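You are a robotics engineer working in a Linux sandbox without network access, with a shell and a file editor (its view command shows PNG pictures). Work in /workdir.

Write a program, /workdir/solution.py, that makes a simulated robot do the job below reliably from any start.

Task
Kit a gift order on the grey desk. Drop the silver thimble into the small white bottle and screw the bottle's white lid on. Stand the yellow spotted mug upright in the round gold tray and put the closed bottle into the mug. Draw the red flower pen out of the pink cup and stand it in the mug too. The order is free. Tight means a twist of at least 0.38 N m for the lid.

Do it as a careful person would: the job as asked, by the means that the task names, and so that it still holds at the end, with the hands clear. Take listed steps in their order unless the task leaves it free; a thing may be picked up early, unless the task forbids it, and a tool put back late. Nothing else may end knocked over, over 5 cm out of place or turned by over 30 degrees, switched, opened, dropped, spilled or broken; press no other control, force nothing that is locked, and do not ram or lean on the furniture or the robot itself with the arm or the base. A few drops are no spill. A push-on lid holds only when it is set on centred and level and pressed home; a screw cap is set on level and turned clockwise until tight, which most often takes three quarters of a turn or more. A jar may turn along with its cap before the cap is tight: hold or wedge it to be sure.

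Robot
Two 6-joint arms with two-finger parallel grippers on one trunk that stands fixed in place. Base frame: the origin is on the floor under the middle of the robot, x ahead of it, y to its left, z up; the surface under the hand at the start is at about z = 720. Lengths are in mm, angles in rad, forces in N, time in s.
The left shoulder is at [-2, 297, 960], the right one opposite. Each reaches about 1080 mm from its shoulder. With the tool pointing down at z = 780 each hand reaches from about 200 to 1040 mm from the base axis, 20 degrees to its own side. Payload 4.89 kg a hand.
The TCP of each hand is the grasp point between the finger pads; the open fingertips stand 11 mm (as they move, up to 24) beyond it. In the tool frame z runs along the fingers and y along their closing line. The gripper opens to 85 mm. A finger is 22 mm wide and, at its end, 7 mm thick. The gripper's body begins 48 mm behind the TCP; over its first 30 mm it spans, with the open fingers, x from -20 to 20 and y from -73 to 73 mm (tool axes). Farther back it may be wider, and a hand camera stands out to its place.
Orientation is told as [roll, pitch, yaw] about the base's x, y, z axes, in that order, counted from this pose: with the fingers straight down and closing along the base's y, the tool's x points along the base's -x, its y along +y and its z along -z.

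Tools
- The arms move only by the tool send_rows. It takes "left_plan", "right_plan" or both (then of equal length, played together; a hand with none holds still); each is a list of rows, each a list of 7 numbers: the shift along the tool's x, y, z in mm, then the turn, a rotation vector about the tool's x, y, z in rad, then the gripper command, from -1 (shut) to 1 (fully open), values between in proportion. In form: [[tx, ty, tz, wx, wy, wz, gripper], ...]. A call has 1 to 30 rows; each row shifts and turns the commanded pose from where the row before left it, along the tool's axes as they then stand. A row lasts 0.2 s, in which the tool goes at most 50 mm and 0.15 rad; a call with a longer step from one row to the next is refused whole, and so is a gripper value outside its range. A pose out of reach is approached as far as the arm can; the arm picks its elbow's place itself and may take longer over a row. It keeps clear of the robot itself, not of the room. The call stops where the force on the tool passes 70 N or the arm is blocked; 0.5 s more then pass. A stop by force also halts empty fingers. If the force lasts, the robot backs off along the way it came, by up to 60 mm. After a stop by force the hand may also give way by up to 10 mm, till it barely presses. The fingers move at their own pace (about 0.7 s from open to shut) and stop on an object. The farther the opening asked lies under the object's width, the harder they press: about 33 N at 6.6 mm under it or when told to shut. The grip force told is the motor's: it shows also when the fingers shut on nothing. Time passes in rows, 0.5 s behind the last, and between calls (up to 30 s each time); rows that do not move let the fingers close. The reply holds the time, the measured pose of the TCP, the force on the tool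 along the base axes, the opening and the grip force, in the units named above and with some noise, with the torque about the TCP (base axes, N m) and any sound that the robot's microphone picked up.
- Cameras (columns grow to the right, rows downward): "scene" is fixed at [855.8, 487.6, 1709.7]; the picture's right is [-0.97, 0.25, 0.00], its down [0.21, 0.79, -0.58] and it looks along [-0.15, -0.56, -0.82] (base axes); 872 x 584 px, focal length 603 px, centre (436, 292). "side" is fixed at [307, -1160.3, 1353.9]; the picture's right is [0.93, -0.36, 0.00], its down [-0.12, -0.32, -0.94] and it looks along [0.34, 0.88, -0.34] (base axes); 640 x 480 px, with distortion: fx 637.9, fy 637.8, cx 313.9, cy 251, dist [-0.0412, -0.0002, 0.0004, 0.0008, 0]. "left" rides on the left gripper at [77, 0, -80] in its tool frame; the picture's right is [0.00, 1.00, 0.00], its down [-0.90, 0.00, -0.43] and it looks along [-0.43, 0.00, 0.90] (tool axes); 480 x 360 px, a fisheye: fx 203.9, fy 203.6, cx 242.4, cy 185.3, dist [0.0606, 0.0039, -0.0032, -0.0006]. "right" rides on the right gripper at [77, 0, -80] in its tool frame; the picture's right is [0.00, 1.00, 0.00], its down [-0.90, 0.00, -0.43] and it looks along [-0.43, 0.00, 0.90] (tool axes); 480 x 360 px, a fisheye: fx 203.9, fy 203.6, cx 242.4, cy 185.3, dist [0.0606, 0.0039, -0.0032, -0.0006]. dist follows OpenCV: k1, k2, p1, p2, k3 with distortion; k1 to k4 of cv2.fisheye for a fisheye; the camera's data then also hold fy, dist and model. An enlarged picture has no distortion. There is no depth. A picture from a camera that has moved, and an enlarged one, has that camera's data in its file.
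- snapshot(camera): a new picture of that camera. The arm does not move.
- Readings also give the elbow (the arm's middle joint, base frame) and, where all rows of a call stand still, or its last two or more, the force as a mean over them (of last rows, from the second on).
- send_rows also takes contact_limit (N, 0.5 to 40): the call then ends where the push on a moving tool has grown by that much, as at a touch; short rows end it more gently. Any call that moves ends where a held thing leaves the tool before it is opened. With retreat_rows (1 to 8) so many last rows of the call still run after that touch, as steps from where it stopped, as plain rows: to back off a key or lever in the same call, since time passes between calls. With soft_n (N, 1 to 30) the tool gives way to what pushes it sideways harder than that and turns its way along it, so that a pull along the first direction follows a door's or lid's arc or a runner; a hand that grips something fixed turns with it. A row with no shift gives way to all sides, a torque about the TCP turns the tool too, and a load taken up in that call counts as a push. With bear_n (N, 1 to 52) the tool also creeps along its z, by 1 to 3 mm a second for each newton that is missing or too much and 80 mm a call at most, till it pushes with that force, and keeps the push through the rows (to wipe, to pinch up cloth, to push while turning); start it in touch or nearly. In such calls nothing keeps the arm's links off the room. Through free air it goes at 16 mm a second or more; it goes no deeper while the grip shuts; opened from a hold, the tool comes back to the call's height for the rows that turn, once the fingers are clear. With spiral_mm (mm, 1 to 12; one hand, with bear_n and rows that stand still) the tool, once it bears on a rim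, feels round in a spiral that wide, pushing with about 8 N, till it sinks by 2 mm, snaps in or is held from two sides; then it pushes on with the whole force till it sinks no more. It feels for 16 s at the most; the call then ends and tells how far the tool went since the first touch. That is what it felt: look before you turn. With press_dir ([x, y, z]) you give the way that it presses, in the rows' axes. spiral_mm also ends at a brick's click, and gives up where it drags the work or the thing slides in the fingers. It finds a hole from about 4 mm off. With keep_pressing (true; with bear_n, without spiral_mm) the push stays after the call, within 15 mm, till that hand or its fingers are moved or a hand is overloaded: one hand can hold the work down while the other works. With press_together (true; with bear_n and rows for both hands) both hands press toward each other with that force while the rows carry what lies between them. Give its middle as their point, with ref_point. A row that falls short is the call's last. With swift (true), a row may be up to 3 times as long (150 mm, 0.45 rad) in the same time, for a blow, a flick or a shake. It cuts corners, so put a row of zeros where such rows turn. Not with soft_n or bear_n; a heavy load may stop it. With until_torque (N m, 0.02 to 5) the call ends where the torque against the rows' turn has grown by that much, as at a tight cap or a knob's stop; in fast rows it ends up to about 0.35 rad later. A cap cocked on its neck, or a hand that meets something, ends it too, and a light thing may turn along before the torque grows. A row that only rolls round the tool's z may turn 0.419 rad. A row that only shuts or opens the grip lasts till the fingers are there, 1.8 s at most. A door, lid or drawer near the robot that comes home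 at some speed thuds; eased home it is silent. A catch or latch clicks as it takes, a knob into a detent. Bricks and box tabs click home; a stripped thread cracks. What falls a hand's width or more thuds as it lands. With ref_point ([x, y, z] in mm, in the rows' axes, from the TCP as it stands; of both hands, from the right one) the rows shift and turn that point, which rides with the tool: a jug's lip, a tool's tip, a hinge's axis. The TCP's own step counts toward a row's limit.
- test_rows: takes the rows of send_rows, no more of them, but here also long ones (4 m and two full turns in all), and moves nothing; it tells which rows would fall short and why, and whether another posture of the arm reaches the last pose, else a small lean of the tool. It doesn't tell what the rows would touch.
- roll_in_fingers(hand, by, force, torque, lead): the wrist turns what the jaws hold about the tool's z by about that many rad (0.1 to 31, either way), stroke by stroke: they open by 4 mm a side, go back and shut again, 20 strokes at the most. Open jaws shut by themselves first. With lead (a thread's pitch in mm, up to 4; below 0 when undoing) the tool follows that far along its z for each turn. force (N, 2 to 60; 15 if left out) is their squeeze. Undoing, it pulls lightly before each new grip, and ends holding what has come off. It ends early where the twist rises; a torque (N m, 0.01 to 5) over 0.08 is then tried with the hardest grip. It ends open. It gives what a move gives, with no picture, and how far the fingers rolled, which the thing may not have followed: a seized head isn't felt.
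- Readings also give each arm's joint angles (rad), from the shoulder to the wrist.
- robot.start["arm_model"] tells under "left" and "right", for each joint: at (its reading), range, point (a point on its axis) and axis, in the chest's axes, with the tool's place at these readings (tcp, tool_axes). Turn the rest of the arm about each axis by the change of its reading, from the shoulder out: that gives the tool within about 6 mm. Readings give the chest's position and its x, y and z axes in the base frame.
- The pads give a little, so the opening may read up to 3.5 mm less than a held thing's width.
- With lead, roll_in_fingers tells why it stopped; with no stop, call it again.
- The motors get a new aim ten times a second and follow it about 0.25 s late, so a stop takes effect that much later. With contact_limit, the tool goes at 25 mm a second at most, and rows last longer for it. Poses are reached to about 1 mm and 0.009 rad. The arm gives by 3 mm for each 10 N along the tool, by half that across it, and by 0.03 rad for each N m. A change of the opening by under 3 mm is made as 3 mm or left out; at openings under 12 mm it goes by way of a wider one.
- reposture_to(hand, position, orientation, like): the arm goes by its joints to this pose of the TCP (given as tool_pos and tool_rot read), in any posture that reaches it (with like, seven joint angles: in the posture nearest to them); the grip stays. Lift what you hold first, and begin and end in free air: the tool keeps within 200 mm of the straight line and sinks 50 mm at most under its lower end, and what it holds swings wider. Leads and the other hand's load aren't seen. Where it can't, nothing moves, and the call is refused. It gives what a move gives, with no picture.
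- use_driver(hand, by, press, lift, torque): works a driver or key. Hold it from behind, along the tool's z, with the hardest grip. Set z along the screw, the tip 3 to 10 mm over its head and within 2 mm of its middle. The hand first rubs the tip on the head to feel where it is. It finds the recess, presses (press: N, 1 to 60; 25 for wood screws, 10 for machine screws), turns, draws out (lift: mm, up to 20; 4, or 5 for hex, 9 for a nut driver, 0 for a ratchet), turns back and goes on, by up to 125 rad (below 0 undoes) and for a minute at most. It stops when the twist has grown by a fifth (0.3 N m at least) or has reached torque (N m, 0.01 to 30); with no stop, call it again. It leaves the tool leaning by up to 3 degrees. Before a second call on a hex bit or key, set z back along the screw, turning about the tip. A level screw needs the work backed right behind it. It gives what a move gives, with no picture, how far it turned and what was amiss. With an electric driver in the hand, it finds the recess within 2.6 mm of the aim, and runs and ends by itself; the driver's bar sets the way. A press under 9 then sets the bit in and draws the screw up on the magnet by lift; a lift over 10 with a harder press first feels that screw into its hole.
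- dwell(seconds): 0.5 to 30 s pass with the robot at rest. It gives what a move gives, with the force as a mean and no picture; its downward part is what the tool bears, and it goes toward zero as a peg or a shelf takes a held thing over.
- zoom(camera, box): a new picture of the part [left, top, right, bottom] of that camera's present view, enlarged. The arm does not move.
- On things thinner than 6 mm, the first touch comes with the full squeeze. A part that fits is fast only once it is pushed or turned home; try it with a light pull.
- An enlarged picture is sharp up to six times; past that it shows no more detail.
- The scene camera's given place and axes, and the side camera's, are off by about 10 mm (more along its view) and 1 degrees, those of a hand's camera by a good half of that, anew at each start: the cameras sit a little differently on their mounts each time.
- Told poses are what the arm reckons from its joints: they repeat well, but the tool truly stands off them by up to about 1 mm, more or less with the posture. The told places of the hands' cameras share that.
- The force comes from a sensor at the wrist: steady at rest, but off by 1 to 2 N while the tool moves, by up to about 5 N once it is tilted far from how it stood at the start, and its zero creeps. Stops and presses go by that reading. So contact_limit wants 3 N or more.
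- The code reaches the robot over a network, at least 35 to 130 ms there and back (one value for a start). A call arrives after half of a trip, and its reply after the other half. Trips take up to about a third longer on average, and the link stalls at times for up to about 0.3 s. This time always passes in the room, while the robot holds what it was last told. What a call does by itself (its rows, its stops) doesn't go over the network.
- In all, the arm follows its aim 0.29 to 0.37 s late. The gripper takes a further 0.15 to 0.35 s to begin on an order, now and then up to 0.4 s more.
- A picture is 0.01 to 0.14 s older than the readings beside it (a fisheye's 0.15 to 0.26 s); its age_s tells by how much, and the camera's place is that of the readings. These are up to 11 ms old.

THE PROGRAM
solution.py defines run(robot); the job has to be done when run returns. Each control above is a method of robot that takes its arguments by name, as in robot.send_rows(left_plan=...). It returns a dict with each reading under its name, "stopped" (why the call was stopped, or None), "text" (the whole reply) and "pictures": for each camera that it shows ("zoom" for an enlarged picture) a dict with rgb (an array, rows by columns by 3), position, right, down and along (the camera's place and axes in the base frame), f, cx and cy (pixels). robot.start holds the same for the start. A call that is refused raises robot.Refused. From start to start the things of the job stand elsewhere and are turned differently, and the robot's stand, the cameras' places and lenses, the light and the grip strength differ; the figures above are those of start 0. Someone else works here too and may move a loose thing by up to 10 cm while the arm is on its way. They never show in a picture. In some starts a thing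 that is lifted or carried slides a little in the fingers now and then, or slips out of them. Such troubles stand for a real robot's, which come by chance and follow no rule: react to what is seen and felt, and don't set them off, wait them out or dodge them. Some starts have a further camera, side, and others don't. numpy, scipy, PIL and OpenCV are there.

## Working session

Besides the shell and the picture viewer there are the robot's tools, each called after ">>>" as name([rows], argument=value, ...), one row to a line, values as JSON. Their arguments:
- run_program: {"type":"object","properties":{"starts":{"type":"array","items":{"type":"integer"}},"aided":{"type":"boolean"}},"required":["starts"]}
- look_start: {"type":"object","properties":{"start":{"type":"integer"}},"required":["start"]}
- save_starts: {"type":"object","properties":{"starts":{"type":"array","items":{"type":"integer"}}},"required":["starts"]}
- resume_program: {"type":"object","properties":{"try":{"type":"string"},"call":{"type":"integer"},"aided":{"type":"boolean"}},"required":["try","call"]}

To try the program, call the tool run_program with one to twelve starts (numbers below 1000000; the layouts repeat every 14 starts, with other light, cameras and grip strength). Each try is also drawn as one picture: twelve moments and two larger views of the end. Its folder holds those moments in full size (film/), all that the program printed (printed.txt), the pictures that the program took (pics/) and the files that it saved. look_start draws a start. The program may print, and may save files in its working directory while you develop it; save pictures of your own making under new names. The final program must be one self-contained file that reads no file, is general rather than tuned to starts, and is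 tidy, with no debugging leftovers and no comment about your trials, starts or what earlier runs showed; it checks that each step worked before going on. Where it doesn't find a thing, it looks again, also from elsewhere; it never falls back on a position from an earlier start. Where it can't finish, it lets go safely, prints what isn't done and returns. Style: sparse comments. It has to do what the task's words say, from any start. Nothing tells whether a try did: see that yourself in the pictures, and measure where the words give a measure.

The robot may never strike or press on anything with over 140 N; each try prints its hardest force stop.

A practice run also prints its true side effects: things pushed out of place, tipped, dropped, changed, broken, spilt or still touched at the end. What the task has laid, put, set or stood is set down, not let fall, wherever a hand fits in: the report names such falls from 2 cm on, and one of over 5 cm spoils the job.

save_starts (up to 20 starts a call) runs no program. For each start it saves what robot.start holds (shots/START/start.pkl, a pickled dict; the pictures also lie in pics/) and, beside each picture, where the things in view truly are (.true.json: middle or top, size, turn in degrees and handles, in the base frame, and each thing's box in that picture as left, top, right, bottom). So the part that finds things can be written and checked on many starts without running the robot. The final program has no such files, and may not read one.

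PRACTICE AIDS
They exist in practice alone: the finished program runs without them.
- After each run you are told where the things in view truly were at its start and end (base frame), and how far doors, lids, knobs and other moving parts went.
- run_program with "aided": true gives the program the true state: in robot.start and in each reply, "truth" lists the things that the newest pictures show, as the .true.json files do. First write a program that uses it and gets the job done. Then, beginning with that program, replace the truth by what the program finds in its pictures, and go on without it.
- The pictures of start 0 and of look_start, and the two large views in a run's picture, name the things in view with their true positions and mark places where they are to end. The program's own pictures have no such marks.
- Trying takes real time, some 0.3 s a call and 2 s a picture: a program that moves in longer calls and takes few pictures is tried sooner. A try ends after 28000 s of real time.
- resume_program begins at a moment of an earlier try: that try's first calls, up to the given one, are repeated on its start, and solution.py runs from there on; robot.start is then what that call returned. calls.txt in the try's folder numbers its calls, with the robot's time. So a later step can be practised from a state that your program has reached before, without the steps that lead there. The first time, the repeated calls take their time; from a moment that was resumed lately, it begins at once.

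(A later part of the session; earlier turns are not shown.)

View /workdir/runs/036_start45/film.png

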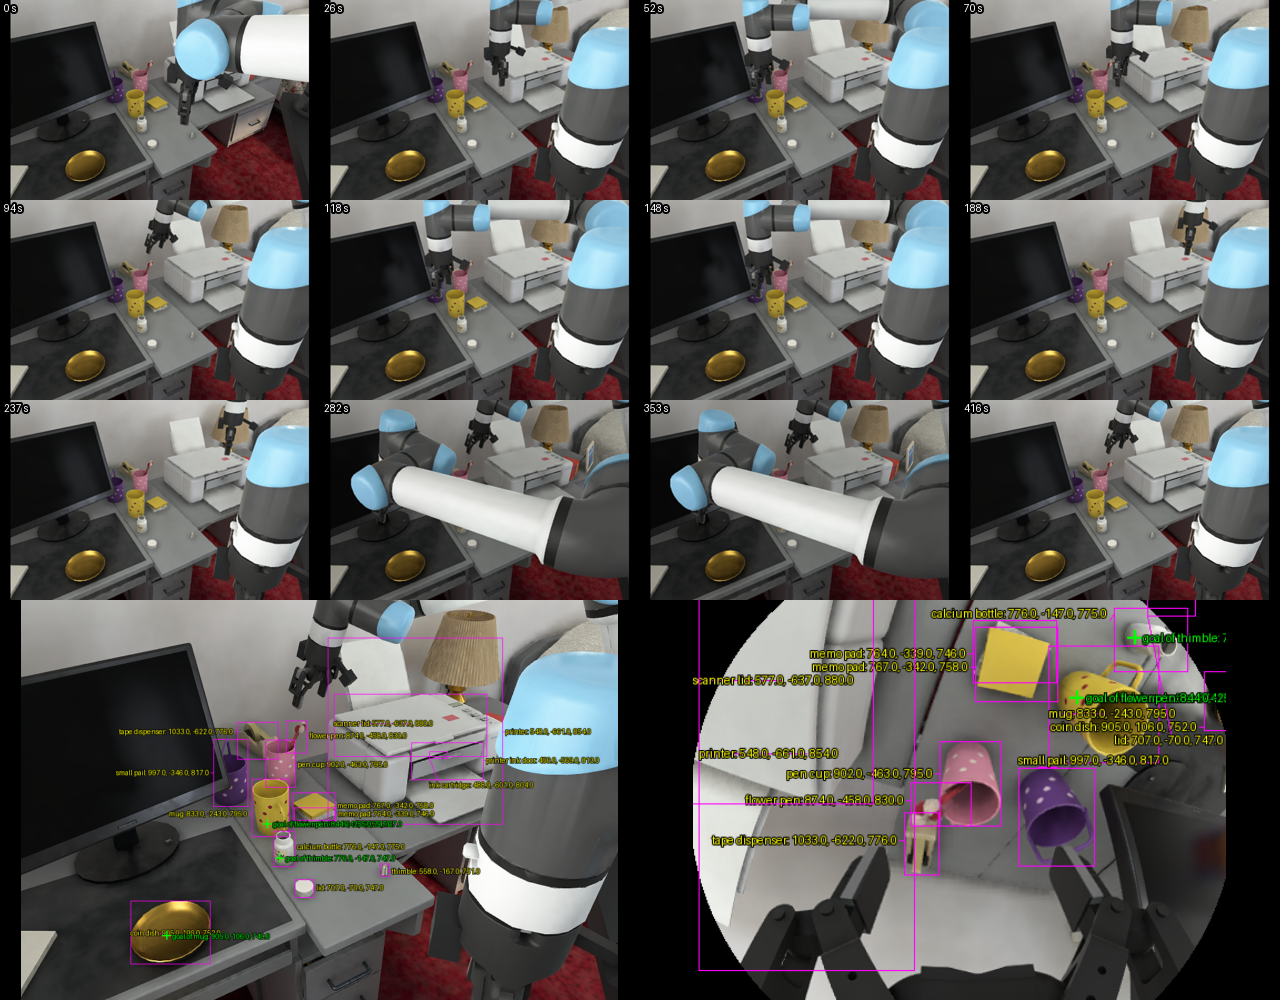

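```bash
cd /workdir/dev && cat p1.py
```

```text
"""Kit a gift order: thimble into the bottle, lid on, bottle and pen into the mug, mug into the tray.

The right hand does the fine work on the desk's extension, where both arms reach. The left hand
holds the bottle for screwing and carries the filled mug to the tray.
"""
from contextlib import suppress
from itertools import product
from typing import NamedTuple

import cv2
import numpy as np
from scipy.ndimage import map_coordinates
from scipy.optimize import least_squares
from scipy.spatial.transform import Rotation

UP = np.array([0.0, 0.0, 1.0])
FLAT = 1 - UP
GROUND = np.eye(3)[:2]
TOOL_DOWN = np.diag([-1.0, 1.0, -1.0])
STILL = (0.0,) * 6
RNG = np.random.default_rng(0)

DESK_Z = 740.0
DESK_WIDTH = 257.0
PEN_RADIUS = 3.7


class Shape(NamedTuple):
    rings: tuple  # (radius, height) of the circles that make its outline
    tone: str  # the tone in which it stands out from the desk
    contrast: float
    top: tuple = ()  # an edge on its top: radius, and 1 if it is lighter inside or else -1
    base: float = DESK_Z
    lying: float = None  # if it lies on its side, the heading from its foot to its top

    @property
    def radius(self):
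        return max(self.rings)[0]

    @property
    def height(self):
        return self.rings[-1][1]

    def profile(self, count):
        """Points and outward normals round its outline as it lies, from the point under its middle."""
        side = np.array(self.rings)[:, ::-1] - [self.height / 2, 0]
        corners = np.r_[side, side[::-1] * [1, -1], side[:1]]
        lengths = np.r_[0, np.cumsum(norm(np.diff(corners, axis=0)))]
        marks = np.array([np.interp(np.linspace(0, lengths[-1], count + 1), lengths, part) for part in corners.T]).T
        along, across = (marks[1:] + marks[:-1]).T / 2
        arch = np.sqrt(np.maximum(np.interp(along, *side.T) ** 2 - across ** 2, 0))
        frame = level([self.lying, self.lying + np.pi / 2])
        points = np.c_[along, across] @ frame + (self.radius + arch[:, None]) * UP
        return points, unit(np.cross(UP, np.diff(marks, axis=0) @ frame))


SHAPES = {
    "thimble": Shape(((9.4, 1), (7.1, 18), (3.7, 22)), "warm", 0.05),
    "lid": Shape(((18.75, 0), (18.75, 14)), "light", 0.2, top=(18.75, 1)),
    "bottle": Shape(((21, 3), (21, 51), (15.2, 70)), "light", 0.18, top=(13.4, -1)),
    "closed bottle": Shape(((18, 0), (21, 3), (21, 51), (15.2, 56), (15.2, 59), (18.75, 60), (18.75, 73.5)),
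                           "light", 0.18, top=(18.75, 1)),
    "mug": Shape(((37.3, 0), (42, 110)), "warm", 0.5),
    "cup": Shape(((35.4, 0), (40, 110)), "pink", 0.2),
    "tray": Shape(((59, 0), (68.5, 18)), "warm", 0.4, base=DESK_Z + 2),
    "memo pad": Shape(((45, 22), (45, 24)), "warm", 0.5),
}


class Trouble(Exception):
    """A step went wrong in a way that another try may mend."""


class Lost(Trouble):
    """A thing is neither in the hand nor standing where it was looked for."""

    def __init__(self, text, name, place):
        super().__init__(text)
        self.name, self.place = name, at_height(place, DESK_Z)


class Halt(Exception):
    """An arm was stopped or fell short, so the move is not to be tried again."""


# ---------------------------------------------------------------- geometry

def norm(v):
    return np.linalg.norm(v, axis=-1)


def unit(v):
    return v / norm(v)[..., None]


def level(heading):
    heading = np.asarray(heading, float)
    return np.stack([np.cos(heading), np.sin(heading), 0 * heading], -1)


def heading_of(v):
    return np.arctan2(v[1], v[0])


def around(count):
    return level(np.arange(count) * 2 * np.pi / count)


def square(reach, step):
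    return step * np.array(list(product(np.arange(-(reach // step), reach // step + 1), repeat=2)))


def at_height(point, z):
    return np.r_[point[:2], z, point[3:]]


def axes_of(pose):
    """Tool axes of a pose, which is a position, a tilt from straight down about x and y, and a heading."""
    turn = Rotation.from_rotvec(pose[..., 3:] * UP) * Rotation.from_rotvec(pose[..., 3:] * FLAT)
    return turn.as_matrix() @ TOOL_DOWN


def pose_of(position, axes):
    turn = Rotation.from_matrix(axes @ TOOL_DOWN)
    z, w = turn.as_quat()[2:]
    heading = 2 * np.arctan2(z * np.copysign(1, w), abs(w))
    return np.r_[position, (Rotation.from_rotvec(-heading * UP) * turn).as_rotvec()[:2], heading]


def pose_at(position, heading=0.0, lean=0.0):
    return np.r_[position, 0, -lean, heading]


def shifted(pose, by):
    return pose + np.r_[by, 0, 0, 0]


def backed(pose, by):
    return shifted(pose, -by * axes_of(pose)[:, 2])


def between(start, goal, pace, turn):
    steps = max(norm(goal[:3] - start[:3]) / pace, abs(goal[3:] - start[3:]).sum() / turn, 1)
    return np.linspace(start, goal, int(np.ceil(steps)) + 1)


# ---------------------------------------------------------------- seeing

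class Camera:
    """A hand's camera; `fix` is a shift and a turn that correct its told place and axes."""

    def __init__(self, data, fix):
        self.data = data
        axes = np.array([data["right"], data["down"], data["along"]], float).T
        self.eye = np.array(data["position"], float) + axes @ fix[:3]
        self.axes = axes @ Rotation.from_rotvec(fix[3:]).as_matrix()

    def pixels(self, points):
        data = self.data
        x, y, z = np.moveaxis((points - self.eye) @ self.axes, -1, 0)
        if data.get("model") == "fisheye":
            off = np.hypot(x, y) + 1e-9
            angle = np.arctan2(off, z)
            scale = angle * np.polyval([*data["dist"][::-1], 1], angle ** 2) / off
        else:
            scale = 1 / np.maximum(z, 1e-6)
        return data["cx"] + data["f"] * x * scale, data["cy"] + data.get("fy", data["f"]) * y * scale


class View(Camera):
    """A picture, read in log tones so that contrasts do not depend on light or colour cast."""

    def __init__(self, picture, fix):
        super().__init__(picture, fix)
        smooth = cv2.GaussianBlur(picture["rgb"].astype(np.float32), (0, 0), 0.7)
        r, g, b = np.log(smooth + 8).transpose(2, 0, 1)
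        warm, red = (r + g) / 2 - b, r - np.maximum(g, b)
        self.tones = dict(light=(r + g + b) / 3, warm=warm, red=red, pink=red - np.maximum(0, warm - 0.3))

    def tone(self, name, points):
        u, v = self.pixels(points)
        return map_coordinates(self.tones[name], [v, u], order=1, cval=np.nan)

    def fall(self, name, points, across):
        """By how much a tone falls across these points; 0 outside the picture."""
        return np.nan_to_num(self.tone(name, points - across) - self.tone(name, points + across))

    def edges(self, shape, feet, count, margin):
        """The fall of tone, in units of its contrast, round a thing's outline and its top's edge."""
        if shape.lying is not None:
            lines = [shape.profile(count)]
        else:
            radius, height = np.array(shape.rings, float).T
            normals, offset = around(count), feet - self.eye
            spread = ((offset @ normals.T)[..., None] + radius) / np.maximum(-offset[..., 2, None, None] - height, 1)
            ring = spread.argmax(-1)[..., None]
            lines = [(radius[ring] * normals + height[ring] * UP, normals)]
            if shape.top:
                lines.append((shape.top[0] * normals + shape.height * UP, shape.top[1] * normals))
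        falls = np.array([self.fall(shape.tone, feet[..., None, :] + points, margin * outward)
                          for points, outward in lines]) / shape.contrast
        return falls * (falls < 9)

    def match(self, shape, feet, margin):
        """How well a shape matches at each of these feet, from -1 to 1."""
        return np.clip(self.edges(shape, feet, 20, margin), -1, 1).max(0).mean(-1)

    def fit(self, shape, foot, free_height=False):
        """Snap a shape to the edges near it; gives its foot and the share of its outline that is seen."""
        slack = max(0.5 + shape.radius / 50, 1.2 * norm(foot - self.eye) / self.data["f"])
        ray = (foot + shape.height * UP - self.eye) / shape.radius * free_height
        for margin in np.geomspace(2 + shape.radius / 12, slack, 10):
            noise = RNG.normal(0, margin / 2, (120, 3))
            feet = foot + noise * FLAT + noise[:, 2:] * ray / 2
            score = sum(np.tanh(self.edges(shape, feet, 48, m) / 2).sum((0, 2)) for m in (margin, margin / 2))
            foot = feet[np.argsort(-score)[:10]].mean(0)
        return foot, np.mean(self.edges(shape, foot, 72, slack).max(0) > 0.5)

    def candidates(self, shape, near, reach, free_height=False, plane=GROUND):
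        """The best few fits of a shape within reach of a point, best first."""
        margin = 2.5 + shape.radius / 12
        feet = near + square(reach, margin) @ plane
        score, fits = self.match(shape, feet, margin), []
        while len(fits) < 4 and score.max() > 0.3:
            best = feet[score.argmax()]
            foot, seen = self.fit(shape, best, free_height)
            fits.append((foot, seen * (abs(foot[2] - near[2]) < 28)))
            score[norm(feet - best) < 3 * margin] = -1
        return sorted(fits, key=lambda fit: -fit[1])

    def fallen(self, shape, spots):
        """The best fit of a shape on its side with its middle over one of these spots: place, score and heading."""
        def fit(heading):
            lying = shape._replace(lying=heading)
            return *self.fit(lying, spots[self.match(lying, spots, 4).argmax()]), heading

        def best(headings):
            return max(map(fit, headings), key=lambda found: found[1])

        rough = best(np.radians(np.arange(0, 360, 12)))[2]
        return best(rough + np.radians([end + turn for end in (0, 180) for turn in range(-8, 9, 2)]))

    def filled(self, foot):
        """Whether something shows against the plain inside of the open bottle, seen from above."""
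        grid = square(11, 1.5)
        mouth = foot + SHAPES["bottle"].height * UP + grid[norm(grid) < 11.5] @ GROUND
        low, high = np.percentile(self.tone("light", mouth) + 10 * self.tone("warm", mouth), [15, 88])
        note("filled", high - low)  # DEV
        return high - low > 1.15

    def hollow(self, foot):
        """Whether there is a dark hollow where the top of a lid standing here would be."""
        top, normals = foot + SHAPES["lid"].height * UP, around(24)
        note("hollow", np.median(self.fall("light", top + 14 * normals, -3.3 * normals)))  # DEV
        return np.median(self.fall("light", top + 14 * normals, -3.3 * normals)) > 0.12

    def handle(self, foot):
        """The heading of a mug's handle, if it shows."""
        def warmth(headings):
            arc = [foot + radius * level(headings) + z * UP for radius, z in ((62, 90), (69, 72), (69, 55))]
            return self.tone("warm", np.array(arc))

        headings = np.radians(np.arange(0, 360, 2))
        ridge = warmth(headings) - np.maximum(warmth(headings - 0.2), warmth(headings + 0.2))
        score = np.nan_to_num(np.clip(ridge, 0, 1)).mean(0)
        score += (np.roll(score, 1) + np.roll(score, -1)) / 2
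        return headings[score.argmax()] if score.max() > 0.5 else None

    def desk(self, near):
        """The near corner and the heading of the desk's extension, by its edges against the carpet."""
        edges = ([(0, v, -1, 0) for v in np.linspace(15, DESK_WIDTH - 15, 12)]
                 + [(u, 0, 0, -1) for u in np.linspace(15, 125, 9)]
                 + [(u, DESK_WIDTH, 0, 1) for u in np.linspace(10, 60, 4)])
        edges, corner, heading, score = np.array(edges), near, -np.pi / 4, 0
        for reach, margin, turn in ((180, 8, 0.25), (12, 2.5, 0.05)):
            corners, fits = corner + square(reach, margin) @ GROUND, []
            for angle in heading + np.linspace(-turn, turn, 11):
                frame = level([angle, angle + np.pi / 2])
                fall = -self.fall("red", corners[:, None] + edges[:, :2] @ frame, margin * edges[:, 2:] @ frame)
                scores = np.tanh(fall / 0.6).mean(1)
                fits.append((scores.max(), corners[scores.argmax()], angle))
            score, corner, heading = max(fits, key=lambda fit: fit[0])
        return corner, heading, score

    def streak(self, points, axis, margin):
        """How much redder than both its sides a pen's shaft through these points would be."""
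        side = unit(np.cross(points - self.eye, axis))
        inner, outer = max(PEN_RADIUS - margin, 0), PEN_RADIUS + margin
        one, other = (np.tanh(self.fall("red", points + way * (outer + inner) / 2, way * (outer - inner) / 2) / 0.8)
                      for way in (side, -side))
        return (2 * np.minimum(one, other) + one + other) / 4

    def pen_tip(self, near, axis, score):
        """Where a shaft that shows with this score ends."""
        points = near + np.arange(-40, 90)[:, None] * axis
        return points[np.cumsum(score / 2 - self.streak(points, axis, 2.5)).argmax()]


def fit_pen(views, line, ranges, stations):
    """The pen's tip, axis and score. `line` turns lengths from these ranges into the tip and a higher point."""
    def scores(guesses, margin):
        tips, tops = line(*guesses.T[..., None])
        axes = unit(tops - tips)[:, None]
        return np.mean([view.streak(tips[:, None] + stations[:, None] * axes, axes, margin) for view in views], (0, 2))

    guesses = np.array(list(product(*ranges)), float)
    for margin in np.geomspace(4, 1.3, 20):
        best = guesses[np.argsort(-scores(guesses, margin))[:12]]
        guesses = RNG.normal(np.repeat(best, 40, 0), margin / 3)
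    tip, top = line(*best.mean(0))
    return tip, unit(top - tip), scores(best, 2.5).mean()


def fit_lying_pen(view, near, reach):
    """The tip, axis and score of the pen where it lies on the desk within reach of a point."""
    def line(x, y, arc):
        middle, axis = near + x * level(0) + y * level(np.pi / 2) + 8 * UP, level(np.squeeze(arc) / 70)
        return middle - 75 * axis, middle

    span = range(-reach, reach + 1, 6)
    tip, axis, score = fit_pen([view], line, (span, span, range(0, 220, 5)), np.linspace(8, 142, 12))
    along = np.arange(-50, 200)
    points, side = tip + along[:, None] * axis, np.cross(UP, axis)
    bulge = np.min([np.maximum(*(view.fall(tone, points + 13 * way, 7 * way) for tone in ("light", "red")))
                    for way in (side, -side)], 0)
    flower = along[np.convolve(np.clip(bulge, 0, 0.3), np.ones(31), "same").argmax()]
    note("flower", flower)  # DEV
    tip, axis = tip + flower * axis, axis * np.sign(flower - 75.5)
    tip = tip - 170 * axis
    return view.pen_tip(tip, axis, score), axis, score


def solve_camera(sightings, height):
    """The camera fix under which these (view, point) sightings agree, the point seen, and the worst misfit."""
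    def misfit(x):
        errors = [x[:3] / 8, x[3:6] / 0.015]
        for view, point in sightings:
            seen = (point - view.eye) @ view.axes
            error = Rotation.from_rotvec(-x[3:6]).apply((np.r_[x[6:], height] - view.eye) @ view.axes - x[:3]) - seen
            depth = error @ unit(seen)
            errors += [(error - depth * unit(seen)) / 0.3, [depth / 2.5]]
        return np.concatenate(errors)

    solved = least_squares(misfit, np.r_[np.zeros(6), sightings[0][1][:2]], x_scale="jac")
    return solved.x[:6], np.r_[solved.x[6:], height], abs(solved.fun[6:]).max()
```

```bash
cd /workdir/dev && cat p2.py && sed -n 1,330p p3.py
```

```text
# ---------------------------------------------------------------- moving

class Load(NamedTuple):
    name: str
    foot: np.ndarray  # in the tool's frame
    width: float


class Hand:
    def __init__(self, robot, side, readings):
        self.robot, self.side, self.readings = robot, side, readings
        self.base = np.array(robot.start["arm_model"][side]["point"][0]) + readings["chest position"]
        self.command = float(np.clip(self.width / 42.5 - 1, -1, 1))
        self.load = None
        self.fix, self.calibrated = np.zeros(6), False
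        self.lens = robot.start["pictures"][side]
        axes = axes_of(self.pose)
        self.mount = {key: np.array(self.lens[key]) @ axes for key in ("right", "down", "along")}
        self.mount_point = (self.lens["position"] - self.pose[:3]) @ axes

    def reading(self, name):
        return np.array(self.readings[f"{self.side}_{name}"], float)

    @property
    def pose(self):
        turn = Rotation.from_euler("xyz", self.reading("tool_rot"))
        return pose_of(self.reading("tool_pos"), turn.as_matrix() @ TOOL_DOWN)

    @property
    def width(self):
        return float(self.reading("grip_width"))

    @property
    def twist(self):
        return self.reading("ft_torque")[2]

    def held_foot(self, pose):
        return pose[..., :3] + axes_of(pose) @ self.load.foot

    def bringing(self, foot, pose):
        """The pose, turned like the given one, that has the held thing's foot at a point."""
        return shifted(pose, foot - self.held_foot(pose))

    def play(self, rows, **limits):
        """Send rows; gives whether one of the limits ended them."""
        plan = [[*map(float, row), self.command] for row in rows]
        reply = self.robot.send_rows(**{f"{self.side}_plan": plan}, **limits)
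        self.readings.update(reply)
        why = reply["stopped"] or ""
        if why: note("stop", self.side, why[:90], self.pose, self.width)  # DEV
        if self.load and ("left the tool" in why or self.width < 0.6 * self.load.width):
            name, place, self.load = self.load.name, self.held_foot(self.pose), None
            raise Lost(f"the {name} slipped out of the {self.side} hand", name, place)
        if why and "asked" not in why and "spiral_mm" not in limits:
            raise Halt(f"the {self.side} hand {why}")
        return bool(why)

    def move(self, goal, pace=40, turn=0.14, **limits):
        """Go straight to a pose and settle there; gives whether one of the limits ended the move."""
        for _ in range(3):
            path = between(self.pose, goal, pace, turn)
            axes = axes_of(path)
            rows = [np.r_[step @ before, Rotation.from_matrix(before.T @ after).as_rotvec()]
                    for step, before, after in zip(np.diff(path[:, :3], axis=0), axes, axes[1:])] + [STILL] * 2
            for first in range(0, len(rows), 30):
                if self.play(rows[first:first + 30], **limits):
                    return True
            if norm((goal - self.pose)[:3]) < 0.7 and norm((goal - self.pose)[3:]) < 0.012:
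                break
        if norm((goal - self.pose)[:3]) > 4:
            raise Halt(f"the {self.side} hand does not reach {goal[:3].round()}")
        return False

    def feel(self, goal, limit=5):
        return self.move(goal, pace=4, contact_limit=limit)

    def rise(self, by, **limits):
        return self.move(shifted(self.pose, by * UP), pace=20, **limits)

    def grip(self, opening):
        self.load, self.command = None, opening / 42.5 - 1
        self.play([STILL])

    def take(self, name, foot, width):
        """Shut the fingers on a thing of about that width."""
        opening = self.width
        self.grip(0)
        note("take", name, self.width, self.reading("gripper_force"))  # DEV
        if abs(self.width - width) > 4:
            self.grip(min(opening, 85))
            raise Trouble(f"the {self.side} hand missed the {name}")
        self.load = Load(name, (foot - self.pose[:3]) @ axes_of(self.pose), self.width)

    def station(self, point, distance, heading=0.0, lean=0.0):
        """The pose from which the camera sees a point at that distance, looking along the fingers."""
        pose = pose_at(point, heading, lean)
        return self.in_reach(shifted(pose, -axes_of(pose) @ (self.mount_point + distance * UP)))

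    def in_reach(self, pose):
        while norm(self.wrist_joints(pose)[0] - self.base) > 795:
            pose = shifted(pose, 5 * unit(self.base - pose[:3]) * FLAT)
        return pose

    def snapshot(self):
        return View(self.robot.snapshot(camera=self.side)["pictures"][self.side], self.fix)

    def look(self, point, radius):
        """An enlarged picture of what lies within a radius of a point."""
        axes = axes_of(self.pose)
        told = {key: axes @ axis for key, axis in self.mount.items()}
        camera = Camera({**self.lens, **told, "position": self.pose[:3] + axes @ self.mount_point}, self.fix)
        middle = np.array(camera.pixels(point))
        half = max(25, self.lens["f"] * np.arctan(radius / norm(point - camera.eye)))
        size = self.lens["rgb"].shape[1::-1]
        low, high = np.clip(middle - half, 0, size), np.clip(middle + half, 0, size)
        if min(high - low) < 20:
            return self.snapshot()
        reply = self.robot.zoom(camera=self.side, box=[int(edge) for edge in (*low, *high)])
        return View(reply["pictures"]["zoom"], self.fix)

    def wrist_joints(self, poses):
        """The middles of the inner wrist joint and of the forearm's end."""
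        along = axes_of(poses)[..., 2]
        wrist = poses[..., :3] - 242 * along
        sideways = unit(np.cross(UP, wrist - self.base))
        wrist -= 100 * unit(np.cross(along, sideways))
        return wrist, wrist + 127 * np.sign(self.base[1]) * sideways

    def gaps(self, poses, opening, points):
        """For each pose, the least gap between points and the hand, its wrist and its load."""
        half = opening / 2
        boxes = np.array([[(-11, half, 5), (11, half + 9, 24)],  # fingertips; y counts to either side
                          [(-11, half, -20), (11, half + 14, 5)],
                          [(-19, 0, -50), (19, half + 31, -22)],
                          [(-20, 0, -100), (20, 73, -48)],
                          [(-54, 0, -290), (50, 50, -85)],
                          [(40, 0, -116), (98, 13, -84)]])
        axes = axes_of(poses)
        local = (points - poses[:, None, :3]) @ axes
        local[..., 1] = abs(local[..., 1])
        gaps = []
        for low, high in boxes:
            out = np.maximum(low - local, local - high)
            gaps.append(norm(np.maximum(out, 0)) + np.minimum(out.max(-1), 0))
        gaps += [norm(points - joint[:, None]) - 65 for joint in self.wrist_joints(poses)]
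        if self.load:
            offset = points - self.held_foot(poses)[:, None]
            radius = SHAPES[self.load.name].radius if self.load.name in SHAPES else PEN_RADIUS
            gaps.append(np.maximum(norm(offset[..., :2]) - radius, -2 * offset[..., 2]))
        return np.min(gaps, (0, 2))


# ---------------------------------------------------------------- the job

class Pen(NamedTuple):
    vessel: str
    tip: np.ndarray  # from the vessel's foot
    axis: np.ndarray


class Grasp(NamedTuple):
    height: float  # of the TCP over the thing's foot
    opening: float
    width: float


GRASPS = {
    "thimble": Grasp(30, 42, 16.5),
    "lid": Grasp(26, 58, 37.2),
    "bottle": Grasp(56, 60, 39),
    "closed bottle": Grasp(86, 58, 37.4),
    "mug": Grasp(108, 26, 6),
}
PARK = {"left": pose_at([420, 330, 1060]), "right": pose_at([470, -390, 1060])}
# Camera stations to search from: x, y, heading, lean.
STATIONS = {
    "right": ((620, -170, 0, 0), (830, -310, 0, 0.3), (730, -70, 0, 0), (570, -230, 0.5, 0), (800, -420, -0.4, 0.3)),
    "left": ((880, 70, -0.3, 0.45), (780, -40, -0.5, 0.3), (880, 200, 0, 0.45), (640, -100, -0.5, 0)),
}
# Preferred places on the extension: along it from its free end, and across it from its near edge.
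BOTTLE_SPOT, LID_SPOT, MUG_SPOT, TIPPING_SPOT = (135, 70), (190, 205), (110, 198), (90, 110)
PEN_GRASP, PEN_DEPTH, PEN_LEAN = 127.5, 14, np.radians(75)
TIGHT, TIGHT_ENOUGH = 0.47, 0.41  # the twist aimed at, and the least that will do if the fingers slip
SEAT = 62.5  # the height of the lid's rim over the bottle's foot when it is set on
TRIES = 7


def pen_pinch(point, axis, approach, lean):
    """The pose that pinches the pen's shaft at a point, coming from one side and leaning toward its tip."""
    across = unit(np.cross(axis, approach))
    along = np.sin(lean) * np.cross(across, axis) - np.cos(lean) * axis
    return pose_of(point - PEN_DEPTH * along, np.c_[np.cross(across, along), across, along])


class Job:
    def __init__(self, robot):
        readings = dict(robot.start)
        self.left, self.right = Hand(robot, "left", readings), Hand(robot, "right", readings)
        self.feet = {}
        self.handle = self.pen = self.corner = self.heading = None
        self.turned = 0.0  # how far the lid is screwed on
        self.roomy_side = None  # of the mug, once the bottle stands in it

    # ------------------------------------------------------------ what is where

    def on_desk(self, u, v):
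        return self.corner + u * level(self.heading) + v * level(self.heading + np.pi / 2)

    def desk_place(self, points):
        return np.moveaxis((points - self.corner) @ level([self.heading, self.heading + np.pi / 2]).T, -1, 0)

    def on_extension(self, points):
        u, v = self.desk_place(points)
        return (0 < u) & (u < 500) & (0 < v) & (v < DESK_WIDTH + 150 * (u < 340))

    def vacant(self, points, name):
        """Whether a thing could be at these points of the extension, where no other is known to be."""
        clear = [norm((points - foot)[..., :2]) > SHAPES[other].radius + 8 for other, foot in self.feet.items()
                 if other != name]
        return np.all([self.on_extension(points), *clear], 0)

    def obstacles(self, skip=()):
        parts = [np.zeros((1, 3))]
        for name, foot in self.feet.items():
            if name not in skip:
                shape = SHAPES[name]
                radius = shape.radius + 15 * (name == "memo pad")
                parts += [foot + radius * around(24) + z * UP for z in np.arange(shape.height, 5, -25)]
        if self.handle is not None and "handle" not in skip:
            arc = ((50, 102), (62, 97), (74, 78), (74, 50), (58, 25))
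            parts.append([self.feet["mug"] + radius * level(self.handle) + z * UP for radius, z in arc])
        if self.pen and self.pen.vessel in self.feet and "pen" not in skip:
            tip, axis = self.feet[self.pen.vessel] + self.pen.tip, self.pen.axis
            for along, radius in ((115, 4), (128, 4), (141, 4), (158, 13), (175, 14), (194, 10)):
                parts.append(tip + along * axis + radius * around(6))
        return np.concatenate(parts)

    def sight(self, hand, name, near, reach=25, least=0.55):
        """Look closely for a thing that stands near a point; gives its foot or None."""
        shape = SHAPES[name]
        if name == "mug" and "tray" in self.feet and norm((near - self.feet["tray"])[:2]) < 60:
            shape = shape._replace(tone="light", contrast=0.25)  # yellow does not stand out against gold
        view = hand.look(near + shape.height / 2 * UP, np.hypot(shape.radius, shape.height / 3) + reach + 5)
        fits = view.candidates(shape, near, reach, free_height=not hand.calibrated)
        note("sight", hand.side, name, near, [(f - near, round(s, 2)) for f, s in fits[:2]])  # DEV
        if not fits or fits[0][1] < least:
            return None
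        foot = at_height(fits[0][0], near[2])
        check(name, foot)  # DEV
        if name == "mug" and (handle := view.handle(foot)) is not None:
            self.handle = handle
            note("handle", np.degrees(handle))  # DEV
        return foot

    def lookouts(self, hand, names):
        """Poses to search from, each with the point to search around. A load stays low and level."""
        known = [at_height(self.feet[name], DESK_Z) for name in names if name in self.feet]
        if hand.load:
            shifts = ((0, 0, 0), (-60, -100, 20), (-60, 100, 20), (-140, 0, 40))
            return [(shifted(hand.pose, shift), middle) for middle in known for shift in shifts]
        stations = [(*middle[:2], 0, 0.3) for middle in known] + list(STATIONS[hand.side])
        return [(hand.station(np.array([x, y, DESK_Z]), 340, heading, lean), np.array([x, y, DESK_Z]))
                for x, y, heading, lean in stations]

    def search(self, hand, *names):
        """Look for things from one station after another."""
        missing = list(names)
        for pose, middle in self.lookouts(hand, names):
            self.travel(hand, pose)
            view = hand.look(middle, 250)
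            for name in list(missing):
                shape = SHAPES[name]
                fits = view.candidates(shape, at_height(middle, shape.base), 250, not hand.calibrated)
                note("search", name, [(f, round(s, 2)) for f, s in fits[:3]])  # DEV
                if self.corner is not None and shape.radius < 25:
                    fits = [fit for fit in fits if self.vacant(fit[0], name)]
                for foot in [at_height(foot, shape.base) for foot, seen in fits[:3] if seen > 0.45]:
                    foot = self.sight(hand, name, foot, 12, 0.6 if hand.load else 0.7)
                    if foot is not None:
                        self.feet[name] = foot
                        missing.remove(name)
                        break
            if not missing:
                return
        raise Lost(f"did not find the {missing[0]}", missing[0], self.feet.get(missing[0], middle))

    def confirm(self, hand, name, tolerance=6):
        """Measure a thing anew; gives whether it still is where it was."""
        known = self.feet[name]
        foot = self.sight(hand, name, known)
        if foot is None:
            note("LOST", name)  # DEV
            self.search(hand, name)
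            return False
        self.feet[name] = foot
        return norm(foot - known) < tolerance

    def calibrate(self, hand):
        """Find how a hand's camera truly sits, from several views of the lid."""
        shape, sightings = SHAPES["lid"], []
        hand.fix, hand.calibrated = np.zeros(6), False
        if "lid" not in self.feet:
            self.search(hand, "lid")
        foot, facing = self.feet["lid"], heading_of(self.feet["lid"] - hand.base)
        for ahead, aside, z, turn in ((0, 70, 990, 0), (-110, 0, 900, 0), (0, 0, 900, -1.5), (0, 0, 900, 1.5),
                                      (20, -70, 900, 0)):
            heading = facing + turn
            place = foot + ahead * level(heading) + aside * level(heading + np.pi / 2)
            self.travel(hand, hand.in_reach(pose_at(at_height(place, z), heading)))
            view = hand.look(foot + 10 * UP, 42)
            fits = view.candidates(shape, foot, 25, free_height=True)
            note("cal", [(f - foot, round(s, 2)) for f, s in fits[:1]])  # DEV
            if fits and fits[0][1] > 0.7:
                sightings.append((view, fits[0][0] + shape.height * UP))
        if len(sightings) >= 4:
            fix, top, misfit = solve_camera(sightings, DESK_Z + shape.height)
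            note("fix", hand.side, fix[:3], np.degrees(fix[3:]), misfit); check("lid", top - shape.height * UP)  # DEV
            if misfit < 5:
                hand.fix, hand.calibrated, self.feet["lid"] = fix, True, at_height(top, DESK_Z)
                return
        del self.feet["lid"]
        raise Trouble(f"the {hand.side} camera's views of the lid do not agree")

    def find_desk(self):
        """Find the edges of the desk's extension; gives the view that shows them."""
        for x, y, heading, lean in STATIONS["right"]:
            self.travel(self.right, self.right.station(np.array([x, y, DESK_Z]), 340, heading, lean))
            view = self.right.snapshot()
            corner, heading, score = view.desk(np.array([470, -120, DESK_Z]))
            note("desk", corner, np.degrees(heading), score)  # DEV
            if score > 0.4:
                self.corner, self.heading = corner, heading
                return view
        raise Trouble("did not find the desk's edges")

    def find_pad(self, view):
        spots = np.array([self.on_desk(u, v) for u in range(40, 480, 6) for v in range(30, 230, 6)])
        spots = spots[norm(spots - self.feet["mug"]) > 85]
        scores = view.match(SHAPES["memo pad"], spots, 12)
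        note("pad", spots[scores.argmax()], scores.max())  # DEV
        if scores.max() > 0.6:
            self.feet["memo pad"] = spots[scores > scores.max() - 0.05].mean(0)

    def find_pen(self, views, vessel):
        """Find the pen where it stands in the cup or the mug."""
        foot = self.feet[vessel]

        def line(low, high, radius):
            low, high = level(np.squeeze(low) / 28), level(np.squeeze(high) / 30)
            return foot + 28 * low + 5 * UP, foot + radius * high + 110 * UP

        ranges = range(0, 176, 6), range(0, 188, 3), (29, 33)
        tip, axis, score = fit_pen(views, line, ranges, np.linspace(50, 145, 20))
        note("pen", vessel, tip - foot, axis, score); check("pen", tip + 92 * axis)  # DEV
        if score < 0.25:
            raise Lost(f"did not find the pen in the {vessel}", "pen", foot)
        self.pen = Pen(vessel, tip - foot, axis)

    def view_vessel(self, vessel):
        """Views of the cup or the mug from above and from the side, once it stays put."""
        for _ in range(4):
            top, views = self.feet[vessel] + 100 * UP, []
            for heading, lean in ((-2.3, 0), (-1.2, 0.7)):
                self.travel(self.right, self.right.station(top, 235, heading, lean))
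                views.append(self.right.look(top, 100))
            if self.confirm(self.right, vessel):
                return views
        raise Trouble(f"the {vessel} does not stay put")

    def overlook(self, place, height, radius):
        """A view from straight above a place, with the fingers out of the way."""
        self.right.grip(85)
        self.travel(self.right, self.right.station(place, height, heading_of(place - self.right.base)))
        return self.right.look(place, radius)

    def thimble_is_in(self):
        hand = self.right
        for _ in range(3):
            mouth = self.feet["bottle"] + SHAPES["bottle"].height * UP
            self.travel(hand, hand.station(mouth, 170, heading_of(mouth - hand.base) + 1.5))
            if self.confirm(hand, "bottle"):
                break
        return hand.look(mouth, 30).filled(self.feet["bottle"])

    def gauge(self, hand, least=4.5):
        """Measure how the held thing sits in the fingers; gives whether it has slid by that much at least."""
        name, foot, axes = hand.load.name, hand.held_foot(hand.pose), axes_of(hand.pose)
        if name in ("thimble", "mug"):
            return False
        shape = SHAPES[name]
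        view = hand.look(foot + 0.7 * shape.height * UP, shape.radius + 25)
        fits = view.candidates(shape, foot, 12, free_height=True, plane=axes.T[::2])
        note("gauge", name, [((f - foot) @ axes, s) for f, s in fits[:2]]); check(name, foot)  # DEV
        fits = [(seen - 0.008 * norm(place - foot), place) for place, seen in fits if norm(place - foot) < 18]
        score, place = max(fits, key=lambda fit: fit[0], default=(0, foot))
        if score < 0.5 or norm(place - foot) < least:
            return False
        hand.load = hand.load._replace(foot=(place - hand.pose[:3]) @ axes * [1, 0, 1])
        note("SLID", name, (place - foot) @ axes, score); check(name, hand.held_foot(hand.pose))  # DEV
        return True

    def gauge_pen(self):
        """Measure with the left camera how the pen hangs from the right hand; gives its axis."""
        hand = self.right
        axes, tip = axes_of(hand.pose), hand.held_foot(hand.pose)
        pinch = hand.pose[:3] + PEN_DEPTH * axes[:, 2]
        ahead = unit(np.cross(axes[:, 1], UP))
        view = self.left.look((tip + pinch) / 2, 110)
        tip, axis, score = fit_pen([view], lambda low, high: (tip + low * ahead, pinch + high * ahead),
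                                   (range(-90, 91, 3), range(-12, 13, 3)), np.linspace(15, 110, 14))
        tip = view.pen_tip(tip, axis, score)
        note("gauge pen", tip - hand.held_foot(hand.pose), axis, score); check("pen", tip + 95.5 * axis)  # DEV
        if score < 0.3:
            raise Trouble("did not see the pen in the right hand")
        hand.load = hand.load._replace(foot=(tip - hand.pose[:3]) @ axes)
        return axis

    # ------------------------------------------------------------ getting about

    def travel(self, hand, goal, pace=40):
        """Go to a pose by the lowest and shortest way that keeps clear of things."""
        start, held = hand.pose, hand.load and hand.load.name
        skip = ("mug", "handle", "pen") if held == "mug" else (held,)
        points, middle, ways = self.obstacles(skip), (start + goal) / 2, []
        side = level(heading_of(goal - start) + np.pi / 2)
        for lift in (0, 25, 60, 120, 200):
            z = (max if hand.load else min)(start[2], goal[2]) + lift
            for detour in (0, 40, -40, 80, -80) if hand.load else (0,):
                corners = [at_height(pose, max(pose[2], z)) for pose in (start, shifted(middle, detour * side), goal)]
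                poses = np.concatenate([between(a, b, 15, 0.15) for a, b in zip(corners, corners[1:])])
                crowding = np.maximum(0, 14 - hand.gaps(poses, hand.width, points))
                ways.append(((crowding ** 2).sum() + lift + abs(detour) / 4, corners if detour else corners[::2]))
            if min(cost for cost, _ in ways) < lift + 25:
                break
        for pose in (*min(ways, key=lambda way: way[0])[1], goal):
            if abs(pose - hand.pose) @ [1, 1, 1, 100, 100, 100] > 2 or pose is goal:
                hand.move(pose, pace)

    def park(self, hand):
        self.travel(hand, PARK[hand.side])

    def roomiest(self, hand, poses, opening, skip):
        """Of these poses, in order of preference, the first with room around the hand."""
        gaps = hand.gaps(np.array(poses), opening, self.obstacles(skip))
        note("room", gaps)  # DEV
        if gaps.max() < 0:
            raise Trouble(f"no room for the {hand.side} hand at the {skip[0]}")
        return poses[np.argmax(np.minimum(gaps, 14) - 0.3 * np.arange(len(poses)))]

    def free_spot(self, spot, room, skip):
        """The place on the extension nearest to a preferred one that has room around it."""
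        spots = np.array([self.on_desk(u, v) for u in range(60, 300, 5) for v in range(55, 206, 5)])
        gaps = norm((spots[:, None] - self.obstacles(skip))[..., :2]).min(1)
        return spots[np.argmin(norm(spots - self.on_desk(*spot)) + 10 * np.maximum(0, room - gaps))]

    def rim_grasps(self, hand):
        """Ways to pinch the mug's wall: upright from the near side, or with the left hand leaning for reach."""
        foot, grasps = self.feet["mug"], []
        for turn in (0, 0.25, -0.25, 0.5, -0.5):
            if hand is self.right:
                grasps.append((np.pi / 2 + turn, 0, 1))
            else:
                grasps += [(heading_of(self.feet["tray"] - hand.base) + turn, 0.5, way) for way in (1, -1)]
        poses = []
        for heading, lean, way in grasps:
            outward = way * level(heading + np.pi / 2)
            taper = Rotation.from_rotvec(0.043 * np.cross(UP, outward)).as_matrix()
            place = foot + 38.5 * outward - 12 * lean * level(heading) + (GRASPS["mug"].height + 4 * lean) * UP
            poses.append(pose_of(place, taper @ axes_of(pose_at(place, heading, lean))))
        return poses

    def pick(self, hand, name, heading=0.0):
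        """Take a standing thing from above, looking again just before."""
        if hand.load and hand.load.name == name:
            return
        self.put_aside(hand)
        grasp = GRASPS[name]
        hand.grip(grasp.opening)

        def plan():
            place = self.feet[name] + grasp.height * UP
```

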